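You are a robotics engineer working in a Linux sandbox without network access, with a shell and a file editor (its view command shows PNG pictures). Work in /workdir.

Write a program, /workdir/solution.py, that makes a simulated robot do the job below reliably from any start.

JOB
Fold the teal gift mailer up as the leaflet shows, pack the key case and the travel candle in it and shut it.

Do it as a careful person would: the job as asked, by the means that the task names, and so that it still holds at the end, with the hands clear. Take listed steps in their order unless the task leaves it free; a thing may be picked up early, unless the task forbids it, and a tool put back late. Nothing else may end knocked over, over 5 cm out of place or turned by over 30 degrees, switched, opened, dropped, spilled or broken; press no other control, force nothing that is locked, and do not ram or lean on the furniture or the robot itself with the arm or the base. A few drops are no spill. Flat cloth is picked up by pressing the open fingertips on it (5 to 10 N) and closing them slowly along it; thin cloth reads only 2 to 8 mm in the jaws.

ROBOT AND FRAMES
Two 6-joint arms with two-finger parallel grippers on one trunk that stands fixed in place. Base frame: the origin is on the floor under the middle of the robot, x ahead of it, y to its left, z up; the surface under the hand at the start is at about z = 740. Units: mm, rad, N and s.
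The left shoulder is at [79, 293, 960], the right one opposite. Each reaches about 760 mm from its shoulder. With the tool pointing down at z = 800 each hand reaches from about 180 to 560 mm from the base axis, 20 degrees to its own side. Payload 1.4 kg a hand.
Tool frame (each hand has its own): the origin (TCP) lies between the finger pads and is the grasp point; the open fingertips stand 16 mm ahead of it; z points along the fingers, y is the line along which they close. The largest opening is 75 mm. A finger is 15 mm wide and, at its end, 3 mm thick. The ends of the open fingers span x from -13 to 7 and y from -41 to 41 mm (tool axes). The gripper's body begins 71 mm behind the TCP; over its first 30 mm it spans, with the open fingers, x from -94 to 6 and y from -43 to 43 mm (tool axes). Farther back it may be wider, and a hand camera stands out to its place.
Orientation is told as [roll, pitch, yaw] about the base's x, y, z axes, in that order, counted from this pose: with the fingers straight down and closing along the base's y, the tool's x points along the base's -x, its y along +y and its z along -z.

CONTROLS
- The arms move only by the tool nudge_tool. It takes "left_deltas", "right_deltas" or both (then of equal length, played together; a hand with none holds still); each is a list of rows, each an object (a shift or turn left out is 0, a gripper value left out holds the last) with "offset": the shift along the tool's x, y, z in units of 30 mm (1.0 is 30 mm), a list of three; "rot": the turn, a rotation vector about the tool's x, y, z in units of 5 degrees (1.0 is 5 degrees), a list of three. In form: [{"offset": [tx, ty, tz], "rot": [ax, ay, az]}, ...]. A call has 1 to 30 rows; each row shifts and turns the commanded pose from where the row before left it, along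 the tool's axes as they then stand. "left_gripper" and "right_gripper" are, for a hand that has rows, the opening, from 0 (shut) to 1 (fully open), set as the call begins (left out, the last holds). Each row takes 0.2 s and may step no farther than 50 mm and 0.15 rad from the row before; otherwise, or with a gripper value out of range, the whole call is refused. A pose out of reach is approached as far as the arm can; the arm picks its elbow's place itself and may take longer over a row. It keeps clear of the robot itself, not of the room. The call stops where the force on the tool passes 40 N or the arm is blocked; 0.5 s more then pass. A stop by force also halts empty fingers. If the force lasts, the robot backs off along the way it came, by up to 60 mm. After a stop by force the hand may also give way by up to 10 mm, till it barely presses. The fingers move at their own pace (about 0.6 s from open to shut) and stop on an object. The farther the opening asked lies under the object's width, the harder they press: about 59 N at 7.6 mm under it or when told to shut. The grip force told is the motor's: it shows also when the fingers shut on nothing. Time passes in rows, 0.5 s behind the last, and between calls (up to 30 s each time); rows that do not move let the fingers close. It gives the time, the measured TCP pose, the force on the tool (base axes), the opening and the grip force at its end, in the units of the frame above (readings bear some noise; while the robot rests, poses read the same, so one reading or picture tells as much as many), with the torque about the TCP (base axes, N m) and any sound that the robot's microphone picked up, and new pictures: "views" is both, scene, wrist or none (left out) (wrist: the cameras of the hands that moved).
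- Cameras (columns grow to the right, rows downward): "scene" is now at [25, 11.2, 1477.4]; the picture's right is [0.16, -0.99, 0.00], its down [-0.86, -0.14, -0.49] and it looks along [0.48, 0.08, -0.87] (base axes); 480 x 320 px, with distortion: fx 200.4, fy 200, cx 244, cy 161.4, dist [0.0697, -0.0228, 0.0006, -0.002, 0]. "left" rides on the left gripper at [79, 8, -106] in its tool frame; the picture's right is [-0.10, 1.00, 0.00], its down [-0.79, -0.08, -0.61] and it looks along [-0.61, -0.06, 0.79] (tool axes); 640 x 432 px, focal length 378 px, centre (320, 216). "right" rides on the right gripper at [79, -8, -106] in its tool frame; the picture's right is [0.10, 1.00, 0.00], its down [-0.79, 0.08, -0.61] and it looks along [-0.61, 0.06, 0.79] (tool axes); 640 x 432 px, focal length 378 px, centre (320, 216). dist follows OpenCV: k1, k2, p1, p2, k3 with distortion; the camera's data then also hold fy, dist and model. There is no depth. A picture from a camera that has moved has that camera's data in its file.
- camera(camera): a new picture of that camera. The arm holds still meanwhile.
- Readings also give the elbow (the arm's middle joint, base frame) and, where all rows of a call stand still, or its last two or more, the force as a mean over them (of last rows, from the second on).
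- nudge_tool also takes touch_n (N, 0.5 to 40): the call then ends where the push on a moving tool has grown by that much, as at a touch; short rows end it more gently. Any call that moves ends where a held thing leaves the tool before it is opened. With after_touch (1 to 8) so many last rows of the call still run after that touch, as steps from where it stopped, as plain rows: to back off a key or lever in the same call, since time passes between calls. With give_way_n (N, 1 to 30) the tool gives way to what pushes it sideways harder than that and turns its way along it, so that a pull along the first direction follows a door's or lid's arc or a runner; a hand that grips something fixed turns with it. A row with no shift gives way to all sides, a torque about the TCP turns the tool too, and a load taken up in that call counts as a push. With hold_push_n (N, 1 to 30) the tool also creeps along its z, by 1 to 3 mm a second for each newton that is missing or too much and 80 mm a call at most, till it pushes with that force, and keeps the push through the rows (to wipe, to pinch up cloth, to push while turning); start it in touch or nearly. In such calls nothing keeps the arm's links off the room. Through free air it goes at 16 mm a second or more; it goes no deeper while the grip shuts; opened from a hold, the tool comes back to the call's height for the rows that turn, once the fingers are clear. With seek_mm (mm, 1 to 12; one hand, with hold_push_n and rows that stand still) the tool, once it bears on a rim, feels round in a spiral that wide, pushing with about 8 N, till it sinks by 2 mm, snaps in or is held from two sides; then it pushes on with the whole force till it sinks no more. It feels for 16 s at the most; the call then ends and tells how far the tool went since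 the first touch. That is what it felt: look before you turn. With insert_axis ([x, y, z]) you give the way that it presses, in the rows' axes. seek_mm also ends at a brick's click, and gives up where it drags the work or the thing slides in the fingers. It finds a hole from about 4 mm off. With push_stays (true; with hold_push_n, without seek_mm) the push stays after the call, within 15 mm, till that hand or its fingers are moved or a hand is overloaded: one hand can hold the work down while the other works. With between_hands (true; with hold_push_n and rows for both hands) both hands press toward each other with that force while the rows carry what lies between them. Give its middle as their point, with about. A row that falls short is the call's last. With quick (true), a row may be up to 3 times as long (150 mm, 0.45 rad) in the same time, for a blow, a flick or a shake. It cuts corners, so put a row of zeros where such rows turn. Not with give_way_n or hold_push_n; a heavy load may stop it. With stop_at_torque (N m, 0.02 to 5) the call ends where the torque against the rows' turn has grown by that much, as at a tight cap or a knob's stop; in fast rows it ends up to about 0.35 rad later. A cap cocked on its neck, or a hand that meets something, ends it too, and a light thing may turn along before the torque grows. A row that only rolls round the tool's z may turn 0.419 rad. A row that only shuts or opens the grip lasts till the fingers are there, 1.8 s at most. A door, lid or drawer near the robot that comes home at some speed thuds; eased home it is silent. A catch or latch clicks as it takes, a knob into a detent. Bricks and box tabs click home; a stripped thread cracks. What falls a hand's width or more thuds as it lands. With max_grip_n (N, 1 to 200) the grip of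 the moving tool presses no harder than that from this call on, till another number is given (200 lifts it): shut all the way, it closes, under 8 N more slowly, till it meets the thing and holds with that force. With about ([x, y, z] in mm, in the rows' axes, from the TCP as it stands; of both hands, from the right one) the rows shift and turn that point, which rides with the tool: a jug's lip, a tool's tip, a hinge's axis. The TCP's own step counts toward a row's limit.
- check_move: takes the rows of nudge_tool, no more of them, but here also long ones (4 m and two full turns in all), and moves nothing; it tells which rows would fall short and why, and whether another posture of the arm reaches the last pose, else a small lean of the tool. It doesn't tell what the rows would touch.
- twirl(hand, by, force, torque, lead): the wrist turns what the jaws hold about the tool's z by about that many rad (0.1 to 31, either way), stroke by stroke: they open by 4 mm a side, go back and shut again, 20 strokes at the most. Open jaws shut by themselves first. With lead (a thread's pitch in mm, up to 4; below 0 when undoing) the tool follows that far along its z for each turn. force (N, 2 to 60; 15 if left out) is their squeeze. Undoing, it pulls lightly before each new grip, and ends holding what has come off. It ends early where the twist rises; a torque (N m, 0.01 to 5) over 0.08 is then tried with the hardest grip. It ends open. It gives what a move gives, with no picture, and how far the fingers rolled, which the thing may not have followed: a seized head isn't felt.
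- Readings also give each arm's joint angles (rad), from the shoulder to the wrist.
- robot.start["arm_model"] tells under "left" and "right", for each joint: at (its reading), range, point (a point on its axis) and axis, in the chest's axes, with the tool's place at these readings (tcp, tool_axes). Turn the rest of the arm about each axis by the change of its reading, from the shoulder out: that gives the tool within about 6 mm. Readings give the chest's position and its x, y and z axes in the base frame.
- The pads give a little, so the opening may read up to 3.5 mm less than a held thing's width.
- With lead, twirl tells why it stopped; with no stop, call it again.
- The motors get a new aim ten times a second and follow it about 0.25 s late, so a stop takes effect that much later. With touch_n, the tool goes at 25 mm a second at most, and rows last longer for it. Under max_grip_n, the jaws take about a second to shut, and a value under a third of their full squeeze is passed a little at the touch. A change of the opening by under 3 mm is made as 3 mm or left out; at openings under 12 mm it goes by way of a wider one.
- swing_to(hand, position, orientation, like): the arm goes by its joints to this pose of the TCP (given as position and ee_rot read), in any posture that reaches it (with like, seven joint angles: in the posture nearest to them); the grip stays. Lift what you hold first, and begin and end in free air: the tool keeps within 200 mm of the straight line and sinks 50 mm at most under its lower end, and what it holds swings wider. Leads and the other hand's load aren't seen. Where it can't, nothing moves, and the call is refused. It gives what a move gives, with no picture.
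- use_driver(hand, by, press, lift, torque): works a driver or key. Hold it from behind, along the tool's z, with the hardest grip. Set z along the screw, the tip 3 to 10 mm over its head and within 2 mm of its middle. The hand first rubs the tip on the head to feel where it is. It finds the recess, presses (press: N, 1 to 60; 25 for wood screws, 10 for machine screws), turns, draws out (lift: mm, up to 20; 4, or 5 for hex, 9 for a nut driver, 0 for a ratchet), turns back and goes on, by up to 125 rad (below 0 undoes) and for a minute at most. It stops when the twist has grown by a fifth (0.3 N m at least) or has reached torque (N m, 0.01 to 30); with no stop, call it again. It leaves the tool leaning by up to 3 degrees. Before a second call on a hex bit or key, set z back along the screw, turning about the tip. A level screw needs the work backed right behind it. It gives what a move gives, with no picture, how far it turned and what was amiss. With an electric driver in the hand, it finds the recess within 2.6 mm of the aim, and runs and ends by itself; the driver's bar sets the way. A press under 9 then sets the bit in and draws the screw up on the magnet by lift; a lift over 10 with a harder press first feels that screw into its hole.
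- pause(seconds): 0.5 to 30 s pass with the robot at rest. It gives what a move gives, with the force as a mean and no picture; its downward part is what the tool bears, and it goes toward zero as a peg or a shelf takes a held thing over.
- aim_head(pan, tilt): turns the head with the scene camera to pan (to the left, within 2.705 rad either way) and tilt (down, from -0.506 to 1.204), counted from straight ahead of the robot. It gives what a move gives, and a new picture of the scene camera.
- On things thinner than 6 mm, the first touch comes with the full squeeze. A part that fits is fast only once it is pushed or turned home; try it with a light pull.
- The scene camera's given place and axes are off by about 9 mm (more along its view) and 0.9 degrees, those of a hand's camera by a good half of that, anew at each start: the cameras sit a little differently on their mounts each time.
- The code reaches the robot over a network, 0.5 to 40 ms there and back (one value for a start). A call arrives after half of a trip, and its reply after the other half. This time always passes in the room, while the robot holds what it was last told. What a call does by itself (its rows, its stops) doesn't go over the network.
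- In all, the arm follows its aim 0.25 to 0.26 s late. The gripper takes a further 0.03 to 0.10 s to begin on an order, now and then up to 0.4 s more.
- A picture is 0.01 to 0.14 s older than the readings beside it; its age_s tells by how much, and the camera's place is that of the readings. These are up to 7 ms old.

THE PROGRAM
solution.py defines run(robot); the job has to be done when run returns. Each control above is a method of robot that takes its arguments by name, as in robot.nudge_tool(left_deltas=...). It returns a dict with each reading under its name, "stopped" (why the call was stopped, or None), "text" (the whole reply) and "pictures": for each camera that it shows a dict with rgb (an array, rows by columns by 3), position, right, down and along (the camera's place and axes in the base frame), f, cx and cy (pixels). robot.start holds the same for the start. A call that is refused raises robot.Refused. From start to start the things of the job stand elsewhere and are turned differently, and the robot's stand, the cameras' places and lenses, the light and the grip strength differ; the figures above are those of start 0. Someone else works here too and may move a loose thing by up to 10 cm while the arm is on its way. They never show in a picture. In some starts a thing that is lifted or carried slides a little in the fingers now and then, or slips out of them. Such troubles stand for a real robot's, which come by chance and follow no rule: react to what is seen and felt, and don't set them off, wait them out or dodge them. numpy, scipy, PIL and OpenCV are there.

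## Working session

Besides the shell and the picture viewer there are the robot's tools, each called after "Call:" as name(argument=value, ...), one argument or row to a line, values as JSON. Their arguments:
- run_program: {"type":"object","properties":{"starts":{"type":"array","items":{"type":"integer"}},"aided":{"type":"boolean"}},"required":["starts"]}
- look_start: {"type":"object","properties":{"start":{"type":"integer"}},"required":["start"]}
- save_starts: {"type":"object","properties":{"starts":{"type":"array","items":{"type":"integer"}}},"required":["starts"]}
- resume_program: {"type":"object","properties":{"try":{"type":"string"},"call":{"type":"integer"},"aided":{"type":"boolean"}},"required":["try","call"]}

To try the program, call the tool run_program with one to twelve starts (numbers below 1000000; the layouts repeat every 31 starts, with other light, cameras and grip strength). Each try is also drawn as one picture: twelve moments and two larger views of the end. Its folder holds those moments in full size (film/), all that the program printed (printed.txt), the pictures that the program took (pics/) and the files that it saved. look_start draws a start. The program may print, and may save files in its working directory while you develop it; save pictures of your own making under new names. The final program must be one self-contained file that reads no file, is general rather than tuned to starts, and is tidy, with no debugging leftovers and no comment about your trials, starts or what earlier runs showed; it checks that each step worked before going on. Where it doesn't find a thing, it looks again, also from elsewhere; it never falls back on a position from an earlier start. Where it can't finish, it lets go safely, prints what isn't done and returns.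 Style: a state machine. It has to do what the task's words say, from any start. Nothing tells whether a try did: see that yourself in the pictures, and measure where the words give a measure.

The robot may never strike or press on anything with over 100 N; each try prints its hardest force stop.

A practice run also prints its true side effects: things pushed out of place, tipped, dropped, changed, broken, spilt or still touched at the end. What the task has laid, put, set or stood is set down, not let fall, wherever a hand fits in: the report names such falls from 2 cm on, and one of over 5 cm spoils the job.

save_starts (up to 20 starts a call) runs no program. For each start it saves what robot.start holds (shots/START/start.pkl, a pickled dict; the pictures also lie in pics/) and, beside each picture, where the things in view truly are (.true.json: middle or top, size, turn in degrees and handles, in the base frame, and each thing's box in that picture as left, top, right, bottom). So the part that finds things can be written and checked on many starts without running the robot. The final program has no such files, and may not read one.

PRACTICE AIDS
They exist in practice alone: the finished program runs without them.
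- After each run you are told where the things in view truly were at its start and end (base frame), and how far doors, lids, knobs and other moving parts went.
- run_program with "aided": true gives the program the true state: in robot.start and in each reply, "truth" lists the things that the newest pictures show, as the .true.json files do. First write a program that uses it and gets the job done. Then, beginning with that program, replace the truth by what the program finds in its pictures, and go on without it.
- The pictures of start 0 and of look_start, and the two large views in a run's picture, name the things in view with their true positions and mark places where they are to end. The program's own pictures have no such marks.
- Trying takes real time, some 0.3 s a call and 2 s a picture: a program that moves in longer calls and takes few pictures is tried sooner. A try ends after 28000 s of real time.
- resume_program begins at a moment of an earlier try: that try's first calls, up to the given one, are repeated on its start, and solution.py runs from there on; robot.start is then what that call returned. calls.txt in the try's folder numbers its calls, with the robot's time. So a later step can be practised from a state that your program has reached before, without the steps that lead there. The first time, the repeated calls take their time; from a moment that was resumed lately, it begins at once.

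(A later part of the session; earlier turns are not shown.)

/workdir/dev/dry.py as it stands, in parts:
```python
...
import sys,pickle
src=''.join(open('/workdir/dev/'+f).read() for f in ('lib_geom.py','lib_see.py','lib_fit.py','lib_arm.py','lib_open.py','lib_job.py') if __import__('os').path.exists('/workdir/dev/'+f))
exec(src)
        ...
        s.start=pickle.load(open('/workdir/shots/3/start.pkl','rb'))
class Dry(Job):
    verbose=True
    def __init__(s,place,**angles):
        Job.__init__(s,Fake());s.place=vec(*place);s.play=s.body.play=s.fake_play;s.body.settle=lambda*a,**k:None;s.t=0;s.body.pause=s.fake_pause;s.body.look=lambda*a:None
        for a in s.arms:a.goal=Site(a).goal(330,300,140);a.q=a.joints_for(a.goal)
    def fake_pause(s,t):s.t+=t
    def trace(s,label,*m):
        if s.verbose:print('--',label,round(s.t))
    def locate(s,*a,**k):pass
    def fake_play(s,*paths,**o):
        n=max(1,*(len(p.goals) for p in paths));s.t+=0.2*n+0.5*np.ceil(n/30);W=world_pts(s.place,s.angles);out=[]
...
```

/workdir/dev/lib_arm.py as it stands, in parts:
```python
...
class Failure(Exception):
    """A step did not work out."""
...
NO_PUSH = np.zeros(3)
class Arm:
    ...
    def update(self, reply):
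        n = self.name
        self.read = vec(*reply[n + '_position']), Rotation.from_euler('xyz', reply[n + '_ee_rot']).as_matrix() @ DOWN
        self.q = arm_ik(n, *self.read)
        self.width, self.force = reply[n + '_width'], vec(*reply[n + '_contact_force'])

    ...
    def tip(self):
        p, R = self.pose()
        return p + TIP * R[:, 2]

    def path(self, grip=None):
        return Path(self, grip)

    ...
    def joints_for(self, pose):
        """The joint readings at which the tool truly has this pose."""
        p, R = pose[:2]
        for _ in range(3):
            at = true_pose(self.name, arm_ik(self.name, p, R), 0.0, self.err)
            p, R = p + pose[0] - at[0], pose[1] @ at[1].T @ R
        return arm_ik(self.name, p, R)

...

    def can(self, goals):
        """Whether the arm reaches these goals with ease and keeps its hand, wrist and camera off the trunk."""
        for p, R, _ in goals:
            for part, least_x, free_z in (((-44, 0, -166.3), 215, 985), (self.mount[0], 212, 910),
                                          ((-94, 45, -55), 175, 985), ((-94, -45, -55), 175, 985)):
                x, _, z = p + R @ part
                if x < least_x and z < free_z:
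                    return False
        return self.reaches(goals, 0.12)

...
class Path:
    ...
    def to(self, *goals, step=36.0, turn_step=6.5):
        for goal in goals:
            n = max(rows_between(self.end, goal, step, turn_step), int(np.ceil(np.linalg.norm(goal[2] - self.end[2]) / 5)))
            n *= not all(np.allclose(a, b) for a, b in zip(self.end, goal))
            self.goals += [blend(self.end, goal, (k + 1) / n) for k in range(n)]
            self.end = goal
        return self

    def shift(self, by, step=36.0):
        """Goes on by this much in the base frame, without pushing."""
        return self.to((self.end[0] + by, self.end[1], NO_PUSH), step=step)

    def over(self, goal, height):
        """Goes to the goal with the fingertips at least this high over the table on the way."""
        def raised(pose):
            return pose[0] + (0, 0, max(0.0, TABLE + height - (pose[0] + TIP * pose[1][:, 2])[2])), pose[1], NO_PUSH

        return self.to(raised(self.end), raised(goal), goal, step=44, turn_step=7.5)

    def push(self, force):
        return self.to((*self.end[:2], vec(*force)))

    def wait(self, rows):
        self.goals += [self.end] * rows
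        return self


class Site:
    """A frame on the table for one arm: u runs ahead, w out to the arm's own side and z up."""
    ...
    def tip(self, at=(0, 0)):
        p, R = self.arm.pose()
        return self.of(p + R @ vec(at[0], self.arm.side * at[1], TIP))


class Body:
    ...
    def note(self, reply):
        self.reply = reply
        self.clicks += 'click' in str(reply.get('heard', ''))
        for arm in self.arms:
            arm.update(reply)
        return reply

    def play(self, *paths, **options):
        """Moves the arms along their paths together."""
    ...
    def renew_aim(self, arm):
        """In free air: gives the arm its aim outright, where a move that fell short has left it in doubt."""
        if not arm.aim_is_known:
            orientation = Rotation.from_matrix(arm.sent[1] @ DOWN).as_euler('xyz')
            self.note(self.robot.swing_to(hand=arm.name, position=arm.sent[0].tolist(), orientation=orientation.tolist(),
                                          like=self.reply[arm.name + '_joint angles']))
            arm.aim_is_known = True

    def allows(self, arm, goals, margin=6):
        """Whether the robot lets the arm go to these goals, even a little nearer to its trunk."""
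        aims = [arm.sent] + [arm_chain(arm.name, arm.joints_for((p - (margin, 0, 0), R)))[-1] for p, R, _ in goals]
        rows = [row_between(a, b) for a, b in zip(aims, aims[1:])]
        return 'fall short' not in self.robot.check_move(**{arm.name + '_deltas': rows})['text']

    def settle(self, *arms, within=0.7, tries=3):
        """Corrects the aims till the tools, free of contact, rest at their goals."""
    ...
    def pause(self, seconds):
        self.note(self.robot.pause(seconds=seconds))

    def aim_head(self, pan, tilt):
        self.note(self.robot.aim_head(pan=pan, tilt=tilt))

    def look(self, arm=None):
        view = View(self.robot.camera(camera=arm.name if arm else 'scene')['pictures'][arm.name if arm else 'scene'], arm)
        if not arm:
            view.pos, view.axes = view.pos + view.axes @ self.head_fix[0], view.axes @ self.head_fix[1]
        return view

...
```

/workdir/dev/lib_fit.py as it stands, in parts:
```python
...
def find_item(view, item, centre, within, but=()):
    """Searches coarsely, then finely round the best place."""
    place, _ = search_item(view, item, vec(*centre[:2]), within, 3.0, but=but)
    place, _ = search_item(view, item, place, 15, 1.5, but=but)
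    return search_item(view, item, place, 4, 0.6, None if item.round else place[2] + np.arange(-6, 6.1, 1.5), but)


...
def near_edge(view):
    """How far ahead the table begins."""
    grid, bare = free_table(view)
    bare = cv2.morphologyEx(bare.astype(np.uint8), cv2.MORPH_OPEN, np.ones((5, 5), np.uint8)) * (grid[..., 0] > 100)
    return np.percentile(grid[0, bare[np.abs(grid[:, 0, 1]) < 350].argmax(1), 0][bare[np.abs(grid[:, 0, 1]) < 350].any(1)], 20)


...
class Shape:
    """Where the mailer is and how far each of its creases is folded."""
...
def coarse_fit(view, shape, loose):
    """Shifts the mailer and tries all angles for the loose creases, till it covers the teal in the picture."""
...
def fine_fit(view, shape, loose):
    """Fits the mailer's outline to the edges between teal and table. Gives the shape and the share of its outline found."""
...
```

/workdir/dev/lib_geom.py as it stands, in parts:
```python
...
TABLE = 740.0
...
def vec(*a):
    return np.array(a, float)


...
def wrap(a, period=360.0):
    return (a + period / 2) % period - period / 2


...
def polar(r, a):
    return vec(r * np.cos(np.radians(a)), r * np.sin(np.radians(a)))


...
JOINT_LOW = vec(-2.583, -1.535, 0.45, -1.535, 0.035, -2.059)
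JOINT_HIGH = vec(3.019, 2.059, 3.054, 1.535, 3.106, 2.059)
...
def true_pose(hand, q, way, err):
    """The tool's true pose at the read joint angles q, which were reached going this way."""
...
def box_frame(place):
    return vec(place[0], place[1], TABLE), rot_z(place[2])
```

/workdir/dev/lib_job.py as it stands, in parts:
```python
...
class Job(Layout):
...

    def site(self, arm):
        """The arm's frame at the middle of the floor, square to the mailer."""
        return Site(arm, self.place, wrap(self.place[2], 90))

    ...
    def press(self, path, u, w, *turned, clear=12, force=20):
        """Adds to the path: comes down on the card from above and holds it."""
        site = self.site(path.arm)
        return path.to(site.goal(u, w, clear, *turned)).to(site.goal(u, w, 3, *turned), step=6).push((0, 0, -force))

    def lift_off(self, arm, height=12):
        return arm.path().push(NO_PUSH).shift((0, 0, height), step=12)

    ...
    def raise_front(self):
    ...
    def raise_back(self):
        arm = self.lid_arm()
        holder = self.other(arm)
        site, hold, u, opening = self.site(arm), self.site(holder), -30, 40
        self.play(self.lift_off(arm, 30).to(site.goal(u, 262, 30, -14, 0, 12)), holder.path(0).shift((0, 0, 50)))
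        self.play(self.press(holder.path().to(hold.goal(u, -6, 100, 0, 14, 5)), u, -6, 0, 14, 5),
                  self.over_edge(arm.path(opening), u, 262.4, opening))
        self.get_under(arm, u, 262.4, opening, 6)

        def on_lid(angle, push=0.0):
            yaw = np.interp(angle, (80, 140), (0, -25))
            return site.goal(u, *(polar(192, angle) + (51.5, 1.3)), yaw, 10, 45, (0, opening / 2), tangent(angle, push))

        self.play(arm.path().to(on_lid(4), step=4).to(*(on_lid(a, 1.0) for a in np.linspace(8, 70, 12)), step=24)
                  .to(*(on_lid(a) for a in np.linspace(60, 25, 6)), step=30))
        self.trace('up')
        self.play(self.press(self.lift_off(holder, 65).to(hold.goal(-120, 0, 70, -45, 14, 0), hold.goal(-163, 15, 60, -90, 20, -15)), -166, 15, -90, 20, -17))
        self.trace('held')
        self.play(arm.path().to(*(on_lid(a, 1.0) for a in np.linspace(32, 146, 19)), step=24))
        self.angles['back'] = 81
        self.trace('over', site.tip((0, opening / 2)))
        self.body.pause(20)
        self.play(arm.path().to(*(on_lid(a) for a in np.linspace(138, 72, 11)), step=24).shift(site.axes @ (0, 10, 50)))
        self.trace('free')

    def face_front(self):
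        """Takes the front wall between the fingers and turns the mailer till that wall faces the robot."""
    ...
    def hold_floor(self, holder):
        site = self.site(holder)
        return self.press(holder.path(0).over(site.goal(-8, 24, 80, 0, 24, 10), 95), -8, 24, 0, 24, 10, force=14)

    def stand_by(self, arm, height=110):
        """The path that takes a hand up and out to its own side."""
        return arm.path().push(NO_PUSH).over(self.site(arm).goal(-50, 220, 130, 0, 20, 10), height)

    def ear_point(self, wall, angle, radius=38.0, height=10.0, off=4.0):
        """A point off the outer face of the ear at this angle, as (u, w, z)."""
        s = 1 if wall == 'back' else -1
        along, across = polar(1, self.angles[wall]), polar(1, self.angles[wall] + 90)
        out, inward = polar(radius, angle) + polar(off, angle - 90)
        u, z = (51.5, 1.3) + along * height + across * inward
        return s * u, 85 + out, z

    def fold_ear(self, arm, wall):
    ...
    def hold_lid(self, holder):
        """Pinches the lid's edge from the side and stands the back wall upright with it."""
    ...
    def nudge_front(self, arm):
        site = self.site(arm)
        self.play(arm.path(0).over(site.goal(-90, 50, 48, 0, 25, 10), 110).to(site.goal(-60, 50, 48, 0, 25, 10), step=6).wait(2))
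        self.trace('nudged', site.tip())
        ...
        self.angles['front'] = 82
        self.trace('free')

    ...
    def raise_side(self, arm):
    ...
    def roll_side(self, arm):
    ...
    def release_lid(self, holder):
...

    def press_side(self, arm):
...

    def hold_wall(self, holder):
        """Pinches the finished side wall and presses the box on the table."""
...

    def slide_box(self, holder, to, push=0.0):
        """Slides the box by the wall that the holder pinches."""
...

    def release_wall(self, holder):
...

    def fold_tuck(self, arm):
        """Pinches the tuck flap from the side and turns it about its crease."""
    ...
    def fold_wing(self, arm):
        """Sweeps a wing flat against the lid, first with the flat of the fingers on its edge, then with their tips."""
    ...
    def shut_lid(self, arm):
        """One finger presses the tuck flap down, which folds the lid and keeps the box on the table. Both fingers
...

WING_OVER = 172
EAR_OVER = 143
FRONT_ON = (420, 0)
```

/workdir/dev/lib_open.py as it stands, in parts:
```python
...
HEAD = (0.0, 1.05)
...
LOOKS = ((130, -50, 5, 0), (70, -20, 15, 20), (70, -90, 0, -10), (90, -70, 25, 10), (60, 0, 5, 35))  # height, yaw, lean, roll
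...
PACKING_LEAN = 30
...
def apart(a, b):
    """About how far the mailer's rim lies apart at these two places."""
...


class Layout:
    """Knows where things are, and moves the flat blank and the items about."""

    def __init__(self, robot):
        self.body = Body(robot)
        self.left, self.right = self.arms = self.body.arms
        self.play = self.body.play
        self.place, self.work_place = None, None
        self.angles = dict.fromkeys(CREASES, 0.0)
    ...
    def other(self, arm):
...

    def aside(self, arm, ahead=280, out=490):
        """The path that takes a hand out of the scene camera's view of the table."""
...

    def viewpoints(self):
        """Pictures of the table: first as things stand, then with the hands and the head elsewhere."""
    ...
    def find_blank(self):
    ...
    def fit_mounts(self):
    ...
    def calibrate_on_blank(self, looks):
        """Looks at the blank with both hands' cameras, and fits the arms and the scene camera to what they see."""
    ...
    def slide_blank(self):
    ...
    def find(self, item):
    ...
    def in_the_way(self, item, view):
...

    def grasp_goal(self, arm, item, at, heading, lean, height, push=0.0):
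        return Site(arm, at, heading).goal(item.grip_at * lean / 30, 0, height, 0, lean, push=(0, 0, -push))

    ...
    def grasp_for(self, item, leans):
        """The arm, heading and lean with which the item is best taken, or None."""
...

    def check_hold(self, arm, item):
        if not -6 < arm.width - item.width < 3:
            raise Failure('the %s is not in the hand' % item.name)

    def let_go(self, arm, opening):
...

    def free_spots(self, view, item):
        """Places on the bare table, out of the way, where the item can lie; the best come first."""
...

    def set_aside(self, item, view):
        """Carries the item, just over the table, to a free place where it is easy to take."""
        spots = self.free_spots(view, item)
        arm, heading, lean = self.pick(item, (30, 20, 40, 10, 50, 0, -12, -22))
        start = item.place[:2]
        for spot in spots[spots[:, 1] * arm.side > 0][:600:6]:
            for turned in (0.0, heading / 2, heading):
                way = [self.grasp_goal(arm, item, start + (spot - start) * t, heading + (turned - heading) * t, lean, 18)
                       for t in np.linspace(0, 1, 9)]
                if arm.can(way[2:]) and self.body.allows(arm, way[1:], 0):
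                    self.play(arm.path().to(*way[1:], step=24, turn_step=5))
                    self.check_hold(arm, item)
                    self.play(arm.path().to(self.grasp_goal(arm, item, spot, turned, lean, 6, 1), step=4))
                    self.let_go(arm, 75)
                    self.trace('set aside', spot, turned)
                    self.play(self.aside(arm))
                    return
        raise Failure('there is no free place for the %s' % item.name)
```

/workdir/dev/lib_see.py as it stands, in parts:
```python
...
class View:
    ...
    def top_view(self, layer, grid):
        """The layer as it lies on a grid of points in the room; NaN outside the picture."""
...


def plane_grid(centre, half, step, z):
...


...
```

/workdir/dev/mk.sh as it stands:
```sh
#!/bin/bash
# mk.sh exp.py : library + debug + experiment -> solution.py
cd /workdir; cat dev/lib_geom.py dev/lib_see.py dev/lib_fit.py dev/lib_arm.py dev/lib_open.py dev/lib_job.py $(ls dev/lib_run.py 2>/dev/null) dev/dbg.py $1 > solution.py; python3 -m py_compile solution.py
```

Call:
run_program(
  starts=[1,19,5],
  aided=true,
)

```text
start 1: the program ran to its end; ended at 79 s after 113 calls; force stops 0; side effects: none; picture: runs/069_start1/film.png
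truly, at the start (base frame, mm): teal gift mailer middle [414.0, -82.0, 741.0], turned 76.0 degrees; key case middle [224.0, 152.0, 748.0], turned -25.0 degrees; teal gift mailer inside top [410.0, -81.0, 743.0], turned 76.0 degrees; travel candle middle [228.0, -239.0, 749.0], turned -43.0 degrees; teal gift mailer right lid wing middle [282.0, 52.0, 741.0], turned to 0.0 degrees (shut 90.0, open 0.0); teal gift mailer right back ear middle [363.0, 41.0, 741.0], turned to 0.0 degrees (shut 90.0, open 0.0); teal gift mailer left inner wall middle [369.0, -260.0, 741.0], turned to -0.0 degrees (shut 90.0, open 0.0); teal gift mailer left wall top middle [377.0, -229.0, 741.0], turned to -0.0 degrees (shut 90.0, open 0.0); teal gift mailer left back ear middle [310.0, -167.0, 741.0], turned to 0.0 degrees (shut 90.0, open 0.0); teal gift mailer left outer wall middle [385.0, -197.0, 741.0], turned to -0.0 degrees (shut 90.0, open 0.0); teal gift mailer right wall top middle [451.0, 64.0, 741.0], turned to -0.0 degrees (shut 90.0, open 0.0); teal gift mailer right outer wall middle [443.0, 32.0, 741.0], turned to -0.0 degrees (shut 90.0, open 0.0); teal gift mailer right inner wall middle [458.0, 95.0, 741.0], turned to -0.0 degrees (shut 90.0, open 0.0); teal gift mailer left lid wing middle [234.0, -139.0, 741.0], turned to 0.0 degrees (shut 90.0, open 0.0); teal gift mailer lid middle [258.0, -43.0, 741.0], turned to -0.0 degrees (shut 90.0, open 0.0); teal gift mailer back wall middle [335.0, -63.0, 741.0], turned to -0.0 degrees (shut 90.0, open 0.0)
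truly, at the end (base frame, mm): teal gift mailer middle [414.0, -82.0, 741.0], turned 76.0 degrees; key case middle [224.0, 152.0, 748.0], turned -25.0 degrees; teal gift mailer inside top [410.0, -81.0, 743.0], turned 76.0 degrees; travel candle middle [388.0, -389.0, 749.0], turned -103.0 degrees; teal gift mailer left inner wall middle [369.0, -260.0, 741.0], turned to -0.0 degrees (shut 90.0, open 0.0); teal gift mailer left wall top middle [377.0, -229.0, 741.0], turned to -0.0 degrees (shut 90.0, open 0.0); teal gift mailer left outer wall middle [385.0, -197.0, 741.0], turned to -0.0 degrees (shut 90.0, open 0.0); teal gift mailer left back ear middle [310.0, -167.0, 741.0], turned to 0.0 degrees (shut 90.0, open 0.0); teal gift mailer left front ear middle [465.0, -206.0, 741.0], turned to -0.0 degrees (shut 90.0, open 0.0); teal gift mailer left lid wing middle [234.0, -139.0, 741.0], turned to 0.0 degrees (shut 90.0, open 0.0)
truly, parts that move: teal gift mailer right lid wing turns from 90 (shut) to 0 (open) degrees: 0 at the start, 0 to 0 on the way, 0 at the end; teal gift mailer right back ear turns from 90 (shut) to 0 (open) degrees: 0 at the start, 0 to 0 on the way, 0 at the end; teal gift mailer left inner wall turns from 90 (shut) to 0 (open) degrees: -0 at the start, -0 to -0 on the way, -0 at the end; teal gift mailer left wall top turns from 90 (shut) to 0 (open) degrees: -0 at the start, -0 to -0 on the way, -0 at the end; teal gift mailer left back ear turns from 90 (shut) to 0 (open) degrees: 0 at the start, 0 to 0 on the way, 0 at the end; teal gift mailer left outer wall turns from 90 (shut) to 0 (open) degrees: -0 at the start, -0 to -0 on the way, -0 at the end; teal gift mailer right wall top turns from 90 (shut) to 0 (open) degrees: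 -0 at the start, -0 to -0 on the way, -0 at the end; teal gift mailer right outer wall turns from 90 (shut) to 0 (open) degrees: -0 at the start, -0 to -0 on the way, -0 at the end
FAIL clear_table the key case is out of reach
FAIL clear_table the key case is out of reach
FAIL clear_table the key case is out of reach
FAIL clear_table the key case is out of reach
FAIL clear_table the key case is out of reach
FAIL clear_table the key case is out of reach
FAIL clear_table the key case is out of reach
FAIL clear_table the key case is out of reach
FAIL clear_table the key case is out of reach
FAIL clear_table the key case is out of reach
FAIL clear_table the key case is out of reach
FAIL clear_table the key case is out of reach
FAIL clear_table the key case is out of reach
FAIL clear_table the key case is out of reach
clear_table

start 19: the program ran to its end; ended at 88 s after 67 calls; force stops 0; side effects: gift left inner is still touched; picture: runs/069_start19/film.png
truly, at the start (base frame, mm): teal gift mailer middle [397.0, -67.0, 741.0], turned -107.0 degrees; key case middle [350.0, 156.0, 748.0], turned 95.0 degrees; teal gift mailer inside top [400.0, -68.0, 743.0], turned -107.0 degrees; travel candle middle [213.0, -180.0, 749.0], turned -44.0 degrees; teal gift mailer left front ear middle [351.0, 59.0, 741.0], turned to -0.0 degrees (shut 90.0, open 0.0); teal gift mailer right front ear middle [290.0, -147.0, 741.0], turned to -0.0 degrees (shut 90.0, open 0.0); teal gift mailer right wall top middle [354.0, -211.0, 741.0], turned to -0.0 degrees (shut 90.0, open 0.0); teal gift mailer right outer wall middle [363.0, -180.0, 741.0], turned to -0.0 degrees (shut 90.0, open 0.0); teal gift mailer right inner wall middle [345.0, -242.0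, 741.0], turned to -0.0 degrees (shut 90.0, open 0.0); teal gift mailer left wall top middle [439.0, 78.0, 741.0], turned to -0.0 degrees (shut 90.0, open 0.0); teal gift mailer left outer wall middle [430.0, 46.0, 741.0], turned to -0.0 degrees (shut 90.0, open 0.0); teal gift mailer left inner wall middle [449.0, 109.0, 741.0], turned to -0.0 degrees (shut 90.0, open 0.0); teal gift mailer front wall middle [319.0, -44.0, 741.0], turned to 0.0 degrees (shut 90.0, open 0.0); teal gift mailer right back ear middle [442.0, -192.0, 741.0], turned to 0.0 degrees (shut 90.0, open 0.0); teal gift mailer left back ear middle [503.0, 14.0, 741.0], turned to 0.0 degrees (shut 90.0, open 0.0); teal gift mailer back wall middle [474.0, -90.0, 741.0], turned to -0.0 degrees (shut 90.0, open 0.0)
truly, at the end (base frame, mm): teal gift mailer middle [402.0, -52.0, 742.0], turned -147.0 degrees; key case middle [379.0, 314.0, 748.0], turned 1.0 degrees; teal gift mailer inside top [404.0, -56.0, 743.0], turned -147.0 degrees; travel candle middle [394.0, 379.0, 749.0], turned 96.0 degrees; teal gift mailer right lid wing middle [408.0, -241.0, 742.0], turned to 0.0 degrees (shut 90.0, open 0.0); teal gift mailer left back ear middle [536.0, -60.0, 742.0], turned to 0.0 degrees (shut 90.0, open 0.0); teal gift mailer left inner wall middle [555.0, 48.0, 741.0], turned to 0.0 degrees (shut 90.0, open 0.0); teal gift mailer left wall top middle [528.0, 31.0, 742.0], turned to -0.0 degrees (shut 90.0, open 0.0); teal gift mailer left outer wall middle [501.0, 13.0, 742.0], turned to 0.0 degrees (shut 90.0, open 0.0); teal gift mailer lid middle [490.0, -186.0, 742.0], turned to -0.0 degrees (shut 90.0, open 0.0); teal gift mailer tuck flap middle [532.0, -250.0, 742.0], turned to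 0.1 degrees (shut 90.0, open 0.0); teal gift mailer right back ear middle [356.0, -178.0, 742.0], turned to 0.0 degrees (shut 90.0, open 0.0); teal gift mailer left lid wing middle [573.0, -132.0, 742.0], turned to 0.0 degrees (shut 90.0, open 0.0); teal gift mailer back wall middle [447.0, -120.0, 742.0], turned to 0.0 degrees (shut 90.0, open 0.0); teal gift mailer left front ear middle [448.0, 73.0, 742.0], turned to 0.0 degrees (shut 90.0, open 0.0); teal gift mailer right outer wall middle [304.0, -117.0, 742.0], turned to 0.0 degrees (shut 90.0, open 0.0)
truly, parts that move: teal gift mailer left front ear turns from 90 (shut) to 0 (open) degrees: -0 at the start, -0 to -0 on the way, 0 at the end; teal gift mailer right front ear turns from 90 (shut) to 0 (open) degrees: -0 at the start, -0 to -0 on the way, -0 at the end; teal gift mailer right wall top turns from 90 (shut) to 0 (open) degrees: -0 at the start, -0 to -0 on the way, -0 at the end; teal gift mailer right outer wall turns from 90 (shut) to 0 (open) degrees: -0 at the start, -0 to -0 on the way, 0 at the end; teal gift mailer right inner wall turns from 90 (shut) to 0 (open) degrees: -0 at the start, -0 to -0 on the way, -0 at the end; teal gift mailer left wall top turns from 90 (shut) to 0 (open) degrees: -0 at the start, -0 to -0 on the way, -0 at the end; teal gift mailer left outer wall turns from 90 (shut) to 0 (open) degrees: -0 at the start, -0 to -0 on the way, 0 at the end; teal gift mailer left inner wall turns from 90 (shut) to 0 (open) degrees: -0 at the start, -0 to -0 on the way, 0 at the end
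FAIL clear_table the travel candle is out of reach
FAIL line_up the left hand does not reach [320. 400. 995.]
FAIL the left hand does not reach [280. 490. 995.]

start 5: the program ran to its end; ended at 94 s after 69 calls; force stops 0; side effects: gift right inner is still touched; gift left inner is still touched; picture: runs/069_start5/film.png
truly, at the start (base frame, mm): teal gift mailer middle [488.0, -92.0, 741.0], turned 20.0 degrees; key case middle [609.0, 182.0, 748.0], turned -150.0 degrees; teal gift mailer inside top [486.0, -88.0, 743.0], turned 20.0 degrees; travel candle middle [504.0, -325.0, 749.0], turned 161.0 degrees; teal gift mailer tuck flap middle [408.0, 130.0, 741.0], turned to -0.0 degrees (shut 90.0, open 0.0); teal gift mailer left front ear middle [413.0, -203.0, 741.0], turned to -0.0 degrees (shut 90.0, open 0.0); teal gift mailer left inner wall middle [315.0, -154.0, 741.0], turned to -0.0 degrees (shut 90.0, open 0.0)
truly, at the end (base frame, mm): teal gift mailer middle [472.0, -54.0, 742.0], turned 122.0 degrees; key case middle [401.0, 368.0, 748.0], turned -180.0 degrees; teal gift mailer inside top [468.0, -56.0, 743.0], turned 122.0 degrees; teal gift mailer left inner wall middle [567.0, -210.0, 741.0], turned to 0.0 degrees (shut 90.0, open 0.0); teal gift mailer left wall top middle [551.0, -182.0, 742.0], turned to -0.0 degrees (shut 90.0, open 0.0); teal gift mailer right inner wall middle [376.0, 102.0, 741.0], turned to 0.0 degrees (shut 90.0, open 0.0); teal gift mailer right back ear middle [348.0, -4.0, 742.0], turned to 0.1 degrees (shut 90.0, open 0.0); teal gift mailer right outer wall middle [410.0, 47.0, 742.0], turned to 0.0 degrees (shut 90.0, open 0.0); teal gift mailer left outer wall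 middle [534.0, -154.0, 742.0], turned to 0.0 degrees (shut 90.0, open 0.0); teal gift mailer left front ear middle [596.0, -104.0, 742.0], turned to 0.0 degrees (shut 90.0, open 0.0); teal gift mailer right lid wing middle [283.0, -54.0, 742.0], turned to 0.1 degrees (shut 90.0, open 0.0); teal gift mailer left back ear middle [460.0, -187.0, 742.0], turned to 0.0 degrees (shut 90.0, open 0.0); teal gift mailer back wall middle [403.0, -96.0, 742.0], turned to -0.0 degrees (shut 90.0, open 0.0); teal gift mailer front wall middle [541.0, -12.0, 742.0], turned to 0.0 degrees (shut 90.0, open 0.0); teal gift mailer lid middle [335.0, -138.0, 742.0], turned to 0.0 degrees (shut 90.0, open 0.0); teal gift mailer left lid wing middle [386.0, -222.0, 742.0], turned to 0.0 degrees (shut 90.0, open 0.0)
truly, parts that move: teal gift mailer tuck flap turns from 90 (shut) to 0 (open) degrees: -0 at the start, -0 to -0 on the way, 0 at the end; teal gift mailer left front ear turns from 90 (shut) to 0 (open) degrees: -0 at the start, -0 to -0 on the way, 0 at the end; teal gift mailer left inner wall turns from 90 (shut) to 0 (open) degrees: -0 at the start, -0 to 0.1 on the way, 0 at the end; teal gift mailer left wall top turns from 90 (shut) to 0 (open) degrees: -0 at the start, -0 to -0 on the way, -0 at the end; teal gift mailer left outer wall turns from 90 (shut) to 0 (open) degrees: -0 at the start, -0 to -0 on the way, 0 at the end; teal gift mailer front wall turns from 90 (shut) to 0 (open) degrees: 0 at the start, 0 to 0 on the way, 0 at the end; teal gift mailer lid turns from 90 (shut) to 0 (open) degrees: -0 at the start, -0 to -0 on the way, 0 at the end; teal gift mailer left back ear turns from 90 (shut) to 0 (open) degrees: 0 at the start, 0 to 0 on the way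, 0 at the end
FAIL line_up the right hand does not reach [ 320. -400.  995.]
FAIL the right hand does not reach [ 280. -490.  995.]
```

```bash
cd /workdir; for s in 1 19 5; do echo "--- $s"; grep -v "^==\|mount" runs/069_start$s/trace.txt | sed 's/np.float64//; s/travel //' | cut -c1-150; done
```

```text
--- 1
7 7s blank [422.9 -75.6  75.4] 0.89 0.99  | [413.8 -82.2  75.8] 
22 30s blank [422.9 -75.6  75.4] 0.89 0.99  | [413.8 -82.2  75.8] 
22 30s calibrated [3, 3] [417.9 -82.2  76.1] 0.57  | [413.8 -82.2  75.8] 
23 30s item candle [ 233.4 -240.     0. ] 0.63  | [413.8 -82.2  75.8]  [ 228. -239.  749.  -43.]
44 34s close look candle ((60.0), -12) [ 231.9 -237.6    0. ] 0.75  | [413.9 -82.4  75.8]  [ 228. -239.  749.  -43.]
50 41s gripped [ 230.7 -238.5  747. ] 48.00  | [413.9 -82.4  75.8] 
55 48s set aside [ 388. -392.] 0.00  | [413.8 -82.4  75.9] 
57 50s item candle [ 394.5 -390.     0. ] 0.68  | [413.8 -82.2  75.8]  [ 388. -389.  749. -103.]
58 50s item key case [228.6 151.5 -25.5] 0.75  | [413.8 -82.2  75.8]  [224. 152. 748. -25.]
FAIL the key case is out of reach
61 52s item candle [ 394.5 -390.     0. ] 0.70  | [413.8 -82.2  75.8]  [ 388. -389.  749. -103.]
62 52s item key case [228.6 152.1 -25.5] 0.74  | [413.8 -82.2  75.8]  [224. 152. 748. -25.]
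FAIL the key case is out of reach
65 54s item candle [ 394.5 -390.     0. ] 0.68  | [413.8 -82.2  75.8]  [ 388. -389.  749. -103.]
66 54s item key case [228.9 152.1 -25.5] 0.74  | [413.8 -82.2  75.8]  [224. 152. 748. -25.]
FAIL the key case is out of reach
69 56s item candle [ 394.5 -389.4    0. ] 0.69  | [413.8 -82.2  75.8]  [ 388. -389.  749. -103.]
70 56s item key case [228.9 151.5 -25.5] 0.74  | [413.8 -82.2  75.8]  [224. 152. 748. -25.]
FAIL the key case is out of reach
73 58s item candle [ 394.5 -390.     0. ] 0.69  | [413.8 -82.2  75.8]  [ 388. -389.  749. -103.]
74 58s item key case [229.5 150.9 -25.5] 0.75  | [413.8 -82.2  75.8]  [224. 152. 748. -25.]
FAIL the key case is out of reach
77 60s item candle [ 394.5 -390.     0. ] 0.69  | [413.8 -82.2  75.8]  [ 388. -389.  749. -103.]
78 60s item key case [228.6 150.9 -25.5] 0.75  | [413.8 -82.2  75.8]  [224. 152. 748. -25.]
FAIL the key case is out of reach
81 62s item candle [ 394.5 -390.     0. ] 0.68  | [413.8 -82.2  75.8]  [ 388. -389.  749. -103.]
82 62s item key case [228.9 150.9 -25.5] 0.75  | [413.8 -82.2  75.8]  [224. 152. 748. -25.]
FAIL the key case is out of reach
85 64s item candle [ 394.5 -390.     0. ] 0.68  | [413.8 -82.2  75.8]  [ 388. -389.  749. -103.]
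86 64s item key case [228.9 152.1 -25.5] 0.72  | [413.8 -82.2  75.8]  [224. 152. 748. -25.]
FAIL the key case is out of reach
89 66s item candle [ 394.5 -390.     0. ] 0.68  | [413.8 -82.2  75.8]  [ 388. -389.  749. -103.]
90 66s item key case [228.9 151.5 -25.5] 0.73  | [413.8 -82.2  75.8]  [224. 152. 748. -25.]
FAIL the key case is out of reach
93 69s item candle [ 394.5 -390.     0. ] 0.70  | [413.8 -82.2  75.8]  [ 388. -389.  749. -103.]
94 69s item key case [228.6 150.9 -25.5] 0.74  | [413.8 -82.2  75.8]  [224. 152. 748. -25.]
FAIL the key case is out of reach
97 71s item candle [ 394.5 -390.     0. ] 0.69  | [413.8 -82.2  75.8]  [ 388. -389.  749. -103.]
98 71s item key case [228.9 151.5 -25.5] 0.76  | [413.8 -82.2  75.8]  [224. 152. 748. -25.]
FAIL the key case is out of reach
101 73s item candle [ 394.5 -390.     0. ] 0.70  | [413.8 -82.2  75.8]  [ 388. -389.  749. -103.]
102 73s item key case [228.6 150.9 -25.5] 0.75  | [413.8 -82.2  75.8]  [224. 152. 748. -25.]
FAIL the key case is out of reach
105 75s item candle [ 394.5 -390.     0. ] 0.69  | [413.8 -82.2  75.8]  [ 388. -389.  749. -103.]
106 75s item key case [228.9 151.5 -25.5] 0.72  | [413.8 -82.2  75.8]  [224. 152. 748. -25.]
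FAIL the key case is out of reach
109 77s item candle [ 394.5 -390.     0. ] 0.70  | [413.8 -82.2  75.8]  [ 388. -389.  749. -103.]
110 77s item key case [228.9 151.5 -25.5] 0.75  | [413.8 -82.2  75.8]  [224. 152. 748. -25.]
FAIL the key case is out of reach
113 79s blank [417.9 -82.1  76.1] 0.86 0.99  | [413.8 -82.2  75.8] 
--- 19
7 7s blank [ 397.9  -68.8 -106.4] 0.91 1.00  | [ 397.   -66.9 -107.1] 
22 30s blank [ 397.9  -68.9 -106.4] 0.91 1.00  | [ 397.   -66.9 -107.1] 
22 30s calibrated [3, 3] [ 397.1  -71.4 -107. ] 0.61  | [ 397.   -66.9 -107.1] 
23 30s item candle [ 213.6 -183.6    0. ] 0.81  | [ 397.   -66.9 -107.1]  [ 213. -180.  749.  -44.]
FAIL the candle is out of reach
28 33s item candle [ 213.9 -183.6    0. ] 0.81  | [ 397.   -66.9 -107.1]  [ 213. -180.  749.  -44.]
33 39s close look candle ((-140.0), 50) [ 212.1 -180.6    0. ] 0.56  | [ 396.6  -66.6 -106.7]  [ 213. -180.  749.  -44.]
39 46s gripped [ 208.9 -185.3  747.7] 47.90  | [ 396.6  -66.6 -106.7] 
45 57s set aside [396. 376.] 0.00  | [ 396.6  -66.7 -106.8] 
47 60s item candle [398.4 373.5   0. ] 0.84  | [ 397.   -66.9 -107.1]  [394. 379. 749.  96.]
48 60s item key case [384.3 167.4  79.5] 0.74  | [ 397.   -66.9 -107.1]  [381. 173. 748.  81.]
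51 64s close look key case ((79.5), 30) [388.2 169.8  79.5] 0.72  | [ 396.6  -66.6 -106.7]  [381. 173. 748.  81.]
55 70s gripped [388.7 162.1 745.6] 43.50  | [ 396.6  -66.6 -106.7] 
60 77s set aside [388. 312.] 0.00  | [ 396.6  -66.6 -106.7] 
62 79s item candle [398.4 374.1   0. ] 0.84  | [ 397.   -66.9 -107.1]  [394. 379. 749.  96.]
63 79s item key case [383.4 307.2   0. ] 0.69  | [ 397.   -66.9 -107.1]  [379. 314. 748.   1.]
64 79s blank [ 397.   -71.4 -106.9] 0.91 0.99  | [ 397.   -66.9 -107.1] 
FAIL the left hand does not reach [320. 400. 995.]
--- 5
7 6s blank [476.8 -81.   19.6] 0.91 0.99  | [488. -92.  20.] 
22 28s blank [476.8 -81.   19.6] 0.91 0.99  | [488. -92.  20.] 
22 28s calibrated [3, 3] [492.7 -88.5  19.8] 0.73  | [488. -92.  20.] 
23 28s item candle [ 511.5 -321.9    0. ] 0.74  | [488. -92.  20.]  [ 504. -325.  749.  161.]
26 32s close look candle ((0.0), 30) [ 512.4 -323.4    0. ] 0.74  | [487.6 -92.2  19.8]  [ 504. -325.  749.  161.]
32 39s gripped [ 514.9 -321.7  745.2] 48.40  | [487.6 -92.2  19.8] 
37 44s set aside [ 412. -400.] 0.00  | [487.6 -92.2  19.8] 
39 46s item candle [ 411.6 -398.4    0. ] 0.80  | [488. -92.  20.]  [ 404. -401.  749.  161.]
40 46s item key case [615.  187.5  30. ] 0.72  | [488. -92.  20.]  [ 609.  182.  748. -150.]
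43 50s close look key case ((30.0), 30) [612.  187.5  31.5] 0.72  | [487.9 -92.2  20.1]  [ 609.  182.  748. -150.]
49 57s gripped [603.5 183.5 743.5] 43.70  | [487.9 -92.2  20.1] 
54 64s set aside [404. 376.] 0.00  | [487.9 -92.2  20.2] 
56 66s item candle [ 411.9 -399.     0. ] 0.81  | [488. -92.  20.]  [ 404. -401.  749.  161.]
57 66s item key case [406.5 370.5   0. ] 0.77  | [488. -92.  20.]  [ 401.  368.  748. -180.]
58 66s blank [492.6 -88.5  19.8] 0.92 0.99  | [488. -92.  20.] 
62 76s blank [ 461.8 -150.6   30.9] 0.92 0.97  | [ 456.2 -154.3   30.6] 
66 87s blank [ 498.3 -109.2   75.2] 0.91 0.91  | [ 493.3 -113.1   74.8] 
FAIL the right hand does not reach [ 320. -400.  995.]
```

```bash
cd /workdir; python3 - <<'E'
s=open('/workdir/dev/lib_arm.py').read()
s=s.replace('''        return self.to(raised(self.end), raised(goal), goal, step=44, turn_step=7.5)
''','''        first = len(self.goals)
        self.to(raised(self.end), raised(goal), goal, step=44, turn_step=7.5)
        self.goals[first:-1] = [self.arm.within_reach(way) for way in self.goals[first:-1]]
        return self
''')
s=s.replace('''    def can(self, goals):
        """Whether the arm reaches these goals with ease and keeps its hand, wrist and camera off the trunk."""''','''    def within_reach(self, goal):
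        q = self.joints_for(goal)
        inside = np.clip(q, JOINT_LOW + 0.04, JOINT_HIGH - 0.04)
        return goal if np.allclose(q, inside) else (*true_pose(self.name, inside, 0.0, self.err), goal[2])

    def can(self, goals, slack=0.0):
        """Whether the arm reaches these goals with ease and keeps its hand, wrist and camera off the trunk."""''')
s=s.replace("if x < least_x and z < free_z:","if x < least_x - slack and z < free_z:")
open('/workdir/dev/lib_arm.py','w').write(s)

s=open('/workdir/dev/lib_open.py').read()
a=s.index("    def grasp_goal(self");b=s.index("    def check_hold(self")
s=s[:a]+'''    def grasp_for(self, item, for_packing):
        """The best way to take the item that the robot allows, or None."""
        headings = np.arange(-180, 180, 10.0) if item.round else wrap(item.place[2] + vec(0, 180))
        leans = (PACKING_LEAN,) if for_packing else (30, 20, 40, 10, 50, 0, -12, -22)
        shifts = (0,) if for_packing or item.round else (0, 22, -22)
        options = [(abs(heading) / 3 + abs(lean - PACKING_LEAN) + 2 * abs(shift) + 150 * (arm.side * item.place[1] < 0),
                    Grasp(arm, heading, lean, shift + item.grip_at * lean / PACKING_LEAN))
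                   for arm in self.arms for heading in headings for lean in leans for shift in shifts]
        for _, grasp in sorted(options, key=lambda option: option[0]):
            goals = [grasp.view_of(item.place), grasp.goal(item.place, 35), grasp.goal(item.place, 6)]
            if grasp.arm.can(goals, 12) and self.body.allows(grasp.arm, goals):
                return grasp
        return None

    def pick(self, item, grasp):
        """Takes the item, after a close look at where it lies now."""
        arm = grasp.arm
        self.play(arm.path(75).over(grasp.view_of(item.place), 100), self.aside(self.other(arm)))
        place, score = find_item(self.body.look(arm), item, item.place, 50)
        self.trace('close look', item.name, arm.name, grasp.heading, grasp.lean, place, score)
        if score < 0.45 or np.linalg.norm(place[:2] - item.place[:2]) > 22:
            raise Failure('the %s is no longer where it was seen' % item.name)
        item.place = place
        grasp.heading += 0 if item.round else wrap(place[2] - grasp.heading, 180)
        self.play(arm.path().to(grasp.goal(place, 32), step=20))
        self.body.settle(arm, within=1.5)
        self.play(arm.path().to(grasp.goal(place, 7), step=8))
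        if arm.tip()[2] > TABLE + 13:
            raise Failure('the fingers have come down on the %s' % item.name)
        self.play(arm.path(0).wait(3), max_grip_n=30)
        self.trace('gripped', arm.tip(), arm.width)
        self.check_hold(arm, item)
        arm.load = item
        self.play(arm.path().shift((0, 0, 11), step=6))
        self.check_hold(arm, item)

'''+s[b:]
a=s.index("    def set_aside(self")
s=s[:a]+'''    def set_aside(self, item, view):
        """Carries the item, just over the table, to a free place where it is easy to take."""
        spots, grasp = self.free_spots(view, item), self.grasp_for(item, False)
        if not grasp:
            raise Failure('the %s is out of reach' % item.name)
        self.pick(item, grasp)
        arm, others = grasp.arm, [other.place[:2] for other in self.items if other is not item and other.place is not None]
        for spot in spots[spots[:, 1] * arm.side > 0][:600:6]:
            track = np.linspace(item.place[:2], spot, 9)
            height = 40 if any(np.linalg.norm(track - other, axis=1).min() < 150 for other in others) else 18
            for turned in (-grasp.heading, -grasp.heading / 2, 0):
                way = [grasp.goal(at, height, turned * k / 8) for k, at in enumerate(track)]
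                if arm.can(way[2:]) and self.body.allows(arm, way, 0):
                    self.play(arm.path().to(*way, step=24, turn_step=5))
                    self.check_hold(arm, item)
                    self.play(arm.path().to(grasp.goal(spot, 12, turned), step=8).to(grasp.goal(spot, 6, turned, 1), step=3))
                    self.let_go(arm, 75)
                    self.trace('set aside', spot, turned)
                    self.play(self.aside(arm))
                    return
        raise Failure('there is no free place for the %s' % item.name)
'''
s=s.replace('''class Layout:''','''class Grasp:
    """How an arm takes an item: where the hand's back faces, its lean, and how far along the item its tips lie."""

    def __init__(self, arm, heading, lean, along):
        self.arm, self.heading, self.lean, self.along = arm, heading, lean, along

    def goal(self, at, height, turned=0.0, push=0.0):
        return Site(self.arm, at, self.heading + turned).goal(self.along, 0, height, 0, self.lean, push=(0, 0, -push))

    def view_of(self, at):
        """A goal from which the hand's camera sees the item: with the hand steep if it reaches that, else drawn back."""
        steep, back = (Site(self.arm, at, self.heading).goal(self.along - 80 * np.tan(np.radians(lean)), 0, 85, 0, lean)
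                       for lean in (min(self.lean, 8), self.lean))
        return steep if self.arm.can([steep]) else back


class Layout:''')
open('/workdir/dev/lib_open.py','w').write(s)

s=open('/workdir/dev/lib_job.py').read()
s=s.replace('''    def site(self, arm):''','''    def fit_box(self, view, loose):
        """Fits the mailer's place and the angles of the loose creases to a picture. False if it doesn't fit."""
        shape = Shape(self.place, self.angles)
        for search in range(0 if not loose else 1, 3):
            shape = coarse_fit(view, shape, loose) if search else shape
            fitted, quality = fine_fit(view, shape, loose)
            self.trace('fit', fitted.place, quality, *('%.0f' % fitted.angles[name] for name in loose))
            if quality > 0.68:
                self.place = fitted.place
                self.angles.update({name: fitted.angles[name] for name in loose})
                return True
        return False

    def look_over(self, *loose):
        """Looks at the mailer while no hand holds it."""
        if not any(self.fit_box(view, loose) for view in self.viewpoints()):
            raise Failure('the mailer is not to be made out')

    def confirm(self, within=8):
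        """Looks whether the mailer still lies where the hands expect it."""
        before = self.place
        if not self.fit_box(self.body.look(), ()) or apart(before, self.place) > within:
            raise Failure('the mailer has moved')

    def site(self, arm):''')
s=s.replace('''        return self.press(holder.path(0).over(site.goal(-8, 24, 80, 0, 24, 10), 95), -8, 24, 0, 24, 10, force=14)
''','''        self.play(holder.path(0).over(site.goal(-8, 24, 80, 0, 24, 10), 95))
        self.confirm()
        self.play(self.press(holder.path(), -8, 24, 0, 24, 10, force=14))
''')
s=s.replace('''            yaw = np.interp(angle, (80, 140), (0, -25))
            return site.goal(u, *(polar(192, angle) + (51.5, 1.3)), yaw, 10, 45,''','''            yaw, lean = (np.interp(angle, (80, 140), ends) for ends in ((0, -33), (10, 18)))
            return site.goal(u, *(polar(192, angle) + (51.5, 1.3)), yaw, lean, 45,''')
s=s.replace("hold.goal(-163, 15, 60, -90, 20, -15)), -166, 15, -90, 20, -17))","hold.goal(-150, 15, 60, -90, 20, -22)), -150, 15, -90, 20, -25))")
s=s.replace("\n\n\nWING_OVER = 172",'''

    def put_in(self, arm, item, half):
        """Sets the item down in the left (1) or right (-1) half of the box."""
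        site = self.site(arm)

        def held(z, push=0.0):
            return site.goal(-3, 28 * half * arm.side, z, 0, PACKING_LEAN, push=(0, 0, -push))

        self.play(arm.path().over(held(82), 90))
        self.body.settle(arm, within=1.5)
        self.check_hold(arm, item)
        self.trace('over box', site.tip())
        self.play(arm.path().to(held(15), step=10).to(held(9.6, 2), step=3))
        self.trace('down', site.tip(), arm.width)
        self.let_go(arm, item.width + 6)
        self.play(arm.path().to(held(85), step=12))
        self.trace('packed')

    def is_filled(self, view, half):
        """Whether something pale lies in that half of the box."""
        origin, axes = box_frame(self.place)
        grid = plane_grid((-28 * half, 0), 16, 2.0, 20.0) @ axes.T + origin
        return np.mean((view.top_view(view.hue, grid) < 0.15) & (view.top_view(view.grey, grid) > 0.25)) > 0.6


WING_OVER = 172''')
open('/workdir/dev/lib_job.py','w').write(s)
E
cat > dev/lib_run.py <<'E'


# ---------------------------------------------------------------- the state machine

def expect(condition, trouble):
    if not condition:
        raise Failure(trouble)


class Machine(Job):
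    """Each state does its part, checks it and names the state that follows."""

    def survey(self):
        self.play(*(self.aside(arm) for arm in self.arms))
        self.body.aim_head(*HEAD)
        self.fit_mounts()
        self.play(*(self.aside(arm) for arm in self.arms))
        self.work_place = vec(max(455, near_edge(self.find_blank()) + 168), -30, 180)
        self.calibrate_on_blank(LOOKS[:3])
        return 'clear_table'

    def clear_table(self):
        views = [self.find(item) for item in self.items]
        for item, view in zip(self.items, views):
            if self.in_the_way(item, view):
                self.set_aside(item, view)
                return 'clear_table'
        return 'line_up'

    def line_up(self):
        self.find_blank()
        if apart(self.place, self.work_place) < 20:
            return 'calibrate'
        self.slide_blank()
        return 'line_up'

    def calibrate(self):
        self.calibrate_on_blank(LOOKS)
        return 'front_wall'

    def front_wall(self):
        self.raise_front()
        self.hands_off()
        self.look_over('front')
        expect(self.angles['front'] > 76, 'the front wall does not stand')
        return 'back_wall'

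    def back_wall(self):
        self.raise_back()
        self.hands_off()
        self.look_over('back')
        expect(self.angles['back'] > 72, 'the back wall does not stand')
        return 'turn_round'

    def turn_round(self):
        self.face_front()
        self.hands_off()
        self.look_over('back')
        expect(apart(self.place, vec(*FRONT_ON, -90)) < 35, 'the mailer does not face the robot')
        return 'left_ears'

    def ears(self, arm):
        names = [(wall + ' ear', -arm.side) for wall in ('back', 'front')]
        self.hold_floor(self.other(arm))
        for wall, name in zip(('back', 'front'), names):
            if self.angles[name] < 55:
                self.fold_ear(arm, wall)
        self.hands_off()
        self.look_over('back', *names)
        expect(all(self.angles[name] > 55 for name in names), 'an ear is not folded in')
        self.angles.update(dict.fromkeys(names, 86.0))

    def left_ears(self):
        self.ears(self.left)
        return 'right_ears'

    def right_ears(self):
        self.ears(self.right)
        return 'right_wall'

    def side_wall(self, arm):
        holder, outer = self.other(arm), ('outer', -arm.side)
        self.hold_floor(holder)
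        self.raise_side(arm)
        self.hands_off()
        self.look_over('back', outer)
        expect(self.angles[outer] > 20, 'the side wall has not come up')
        self.hold_lid(holder)
        if arm is self.right:
            self.nudge_front(arm)
        clicks = self.body.clicks
        self.roll_side(arm)
        self.release_lid(holder)
        self.hands_off()
        self.look_over('back', outer)
        if self.body.clicks == clicks:
            self.press_side(arm)
            self.hands_off()
            self.look_over('back', outer)
        expect(self.body.clicks > clicks and self.angles[outer] > 82, 'the side wall is not locked')
        self.angles.update({outer: 90, 'front': 89, 'back': 89})

    def right_wall(self):
        self.side_wall(self.right)
        return 'left_wall'

    def left_wall(self):
        self.side_wall(self.left)
        return 'pack'

    def pack(self):
        for item, half in zip(self.items, (-1, 1)):
            if not self.is_filled(self.body.look(), half):
                view = self.find(item)
                grasp = self.grasp_for(item, True)
                if grasp:
                    self.pick(item, grasp)
                    self.put_in(grasp.arm, item, half)
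                else:
                    self.set_aside(item, view)
                self.play(*(self.aside(arm) for arm in self.arms))
                self.look_over()
                return 'pack'
        return 'left_wing'

    def wing(self, arm):
        holder, name = self.other(arm), ('wing', -arm.side)
        self.hold_wall(holder)
        self.confirm(12)
        self.fold_wing(arm)
        self.release_wall(holder)
        self.hands_off()
        self.look_over(name)
        expect(self.angles[name] > 72, 'a wing of the lid is not folded')

    def left_wing(self):
        self.wing(self.left)
        return 'right_wing'

    def right_wing(self):
        self.wing(self.right)
        return 'tuck_flap'

    def tuck_flap(self):
        self.hold_wall(self.left)
        self.slide_box(self.left, (475, 90), 15)
        self.confirm(30)
        self.fold_tuck(self.right)
        self.play(self.stand_by(self.right))
        self.slide_box(self.left, (402, -20))
        self.release_wall(self.left)
        self.hands_off()
        self.look_over('lid', 'tuck')
        expect(self.angles['tuck'] > 40, 'the tuck flap is not folded')
        return 'shut'

    def shut(self):
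        self.shut_lid(self.right)
        self.play(self.lift_off(self.right, 30))
        self.play(*(self.aside(arm) for arm in self.arms))
        self.body.pause(2)
        self.look_over('lid')
        expect(self.angles['lid'] > 84, 'the lid is not shut')
        return 'done'
E
python3 - <<'E'
s=open('/workdir/dev/lib_job.py').read()
s=s.replace('''    def ear_point(self''','''    def hands_off(self):
        self.play(*(self.stand_by(arm) for arm in self.arms))

    def ear_point(self''')
open('/workdir/dev/lib_job.py','w').write(s)
s=open('/workdir/dev/dry.py').read()
s=s.replace("'lib_job.py')","'lib_job.py','lib_run.py')").replace("class Dry(Job):","class Dry(Machine):").replace("    def locate(s,*a,**k):pass\n","    def look_over(s,*a,**k):pass\n    def confirm(s,*a,**k):pass\n")
open('/workdir/dev/dry.py','w').write(s)
E
cat > /tmp/t6.py <<'E'
exec(open('/workdir/dev/dry.py').read())
j=Dry((float(sys.argv[1]),-30,180))
for a in j.arms:a.goal=Site(a).goal(280,490,240)
for st in sys.argv[2].split(','):
    print('=====',st);getattr(j,st)()
E
python3 /tmp/t6.py 455 front_wall,back_wall,turn_round | grep -v "n=[0-9]* [LR]$\|n=[0-9]* [LR] | [LR]$"
```

```text
===== front_wall
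-- under 13
   n=18 R | L | HANDS 50@11 wr 285
-- held 17
   n=13 L | HANDS 22@8 wr 249
-- half 20
   n=13 R | HANDS 48@0 wr 279
   n=15 L | HANDS 25@14 wr 243
-- over 27
   n=10 L fr:fing -3@0 | HANDS 25@0 wr 247
-- free 49
   n=12 L | R | HANDS 70@0 wr 323
===== back_wall
-- under 66
   n=22 R | HANDS 50@14 wr 282
-- up 71
   n=33 L WRISTX 209
-- held 79
   n=19 R | HANDS 49@18 wr 266
-- over 83
   n=14 R tu:tip -4@9 | HANDS 50@0 wr 270
-- free 107
   n=20 L WRISTX 214 | R | HANDS 63@3 wr 330
===== turn_round
   n=19 R tu:tip 7@3
   n=8 R fr:fing -5@1
-- pinched 122
   n=18 R fr:fing -0@0 wR:cam -1@9
-- turned 128
```

```bash
cd /workdir; sed -i 's/j=Dry((float(sys.argv\[1\]),-30,180))/j=Dry(eval(sys.argv[1]))/' /tmp/t6.py; python3 /tmp/t6.py 440,5,0 front_wall | grep "HANDS"; python3 /tmp/t6.py 485,-30,183 front_wall,back_wall,turn_round | grep  "JOINT\|WRIST\|CAM\|low"; python3 /tmp/t6.py 450,-25,177 front_wall,back_wall,turn_round | grep  "JOINT\|WRIST\|CAM\|low"
cat > dev/x.py <<'E'
def experiment(j):
    state = 'survey'; fails = 0
    while state != 'done':
        note('==', state, j.spy.n)
        try: state = getattr(j, state)()
        except Failure as e:
            note('FAIL', e); print('FAIL', state, j.spy.n, str(e)[:100]); fails += 1
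            if fails > 2 or state not in ('survey', 'clear_table', 'line_up', 'calibrate', 'pack'): break
            for a in j.arms: a.load = None
            j.play(*(a.path(75).push(NO_PUSH) for a in j.arms)); j.play(*(j.aside(a) for a in j.arms))
            for a in j.arms: j.body.renew_aim(a)
    print(state)
E
dev/mk.sh dev/x.py
```

```text
   n=18 L | R | HANDS 50@11 wr 285
   n=13 R | HANDS 22@8 wr 249
   n=13 L | HANDS 48@0 wr 279
   n=15 R | HANDS 25@14 wr 243
   n=10 R fr:fing -3@0 | HANDS 25@0 wr 247
   n=12 L | R | HANDS 70@0 wr 323
   n=33 L WRISTX 205
   n=20 L WRISTX 210 | R | HANDS 63@3 wr 330
```

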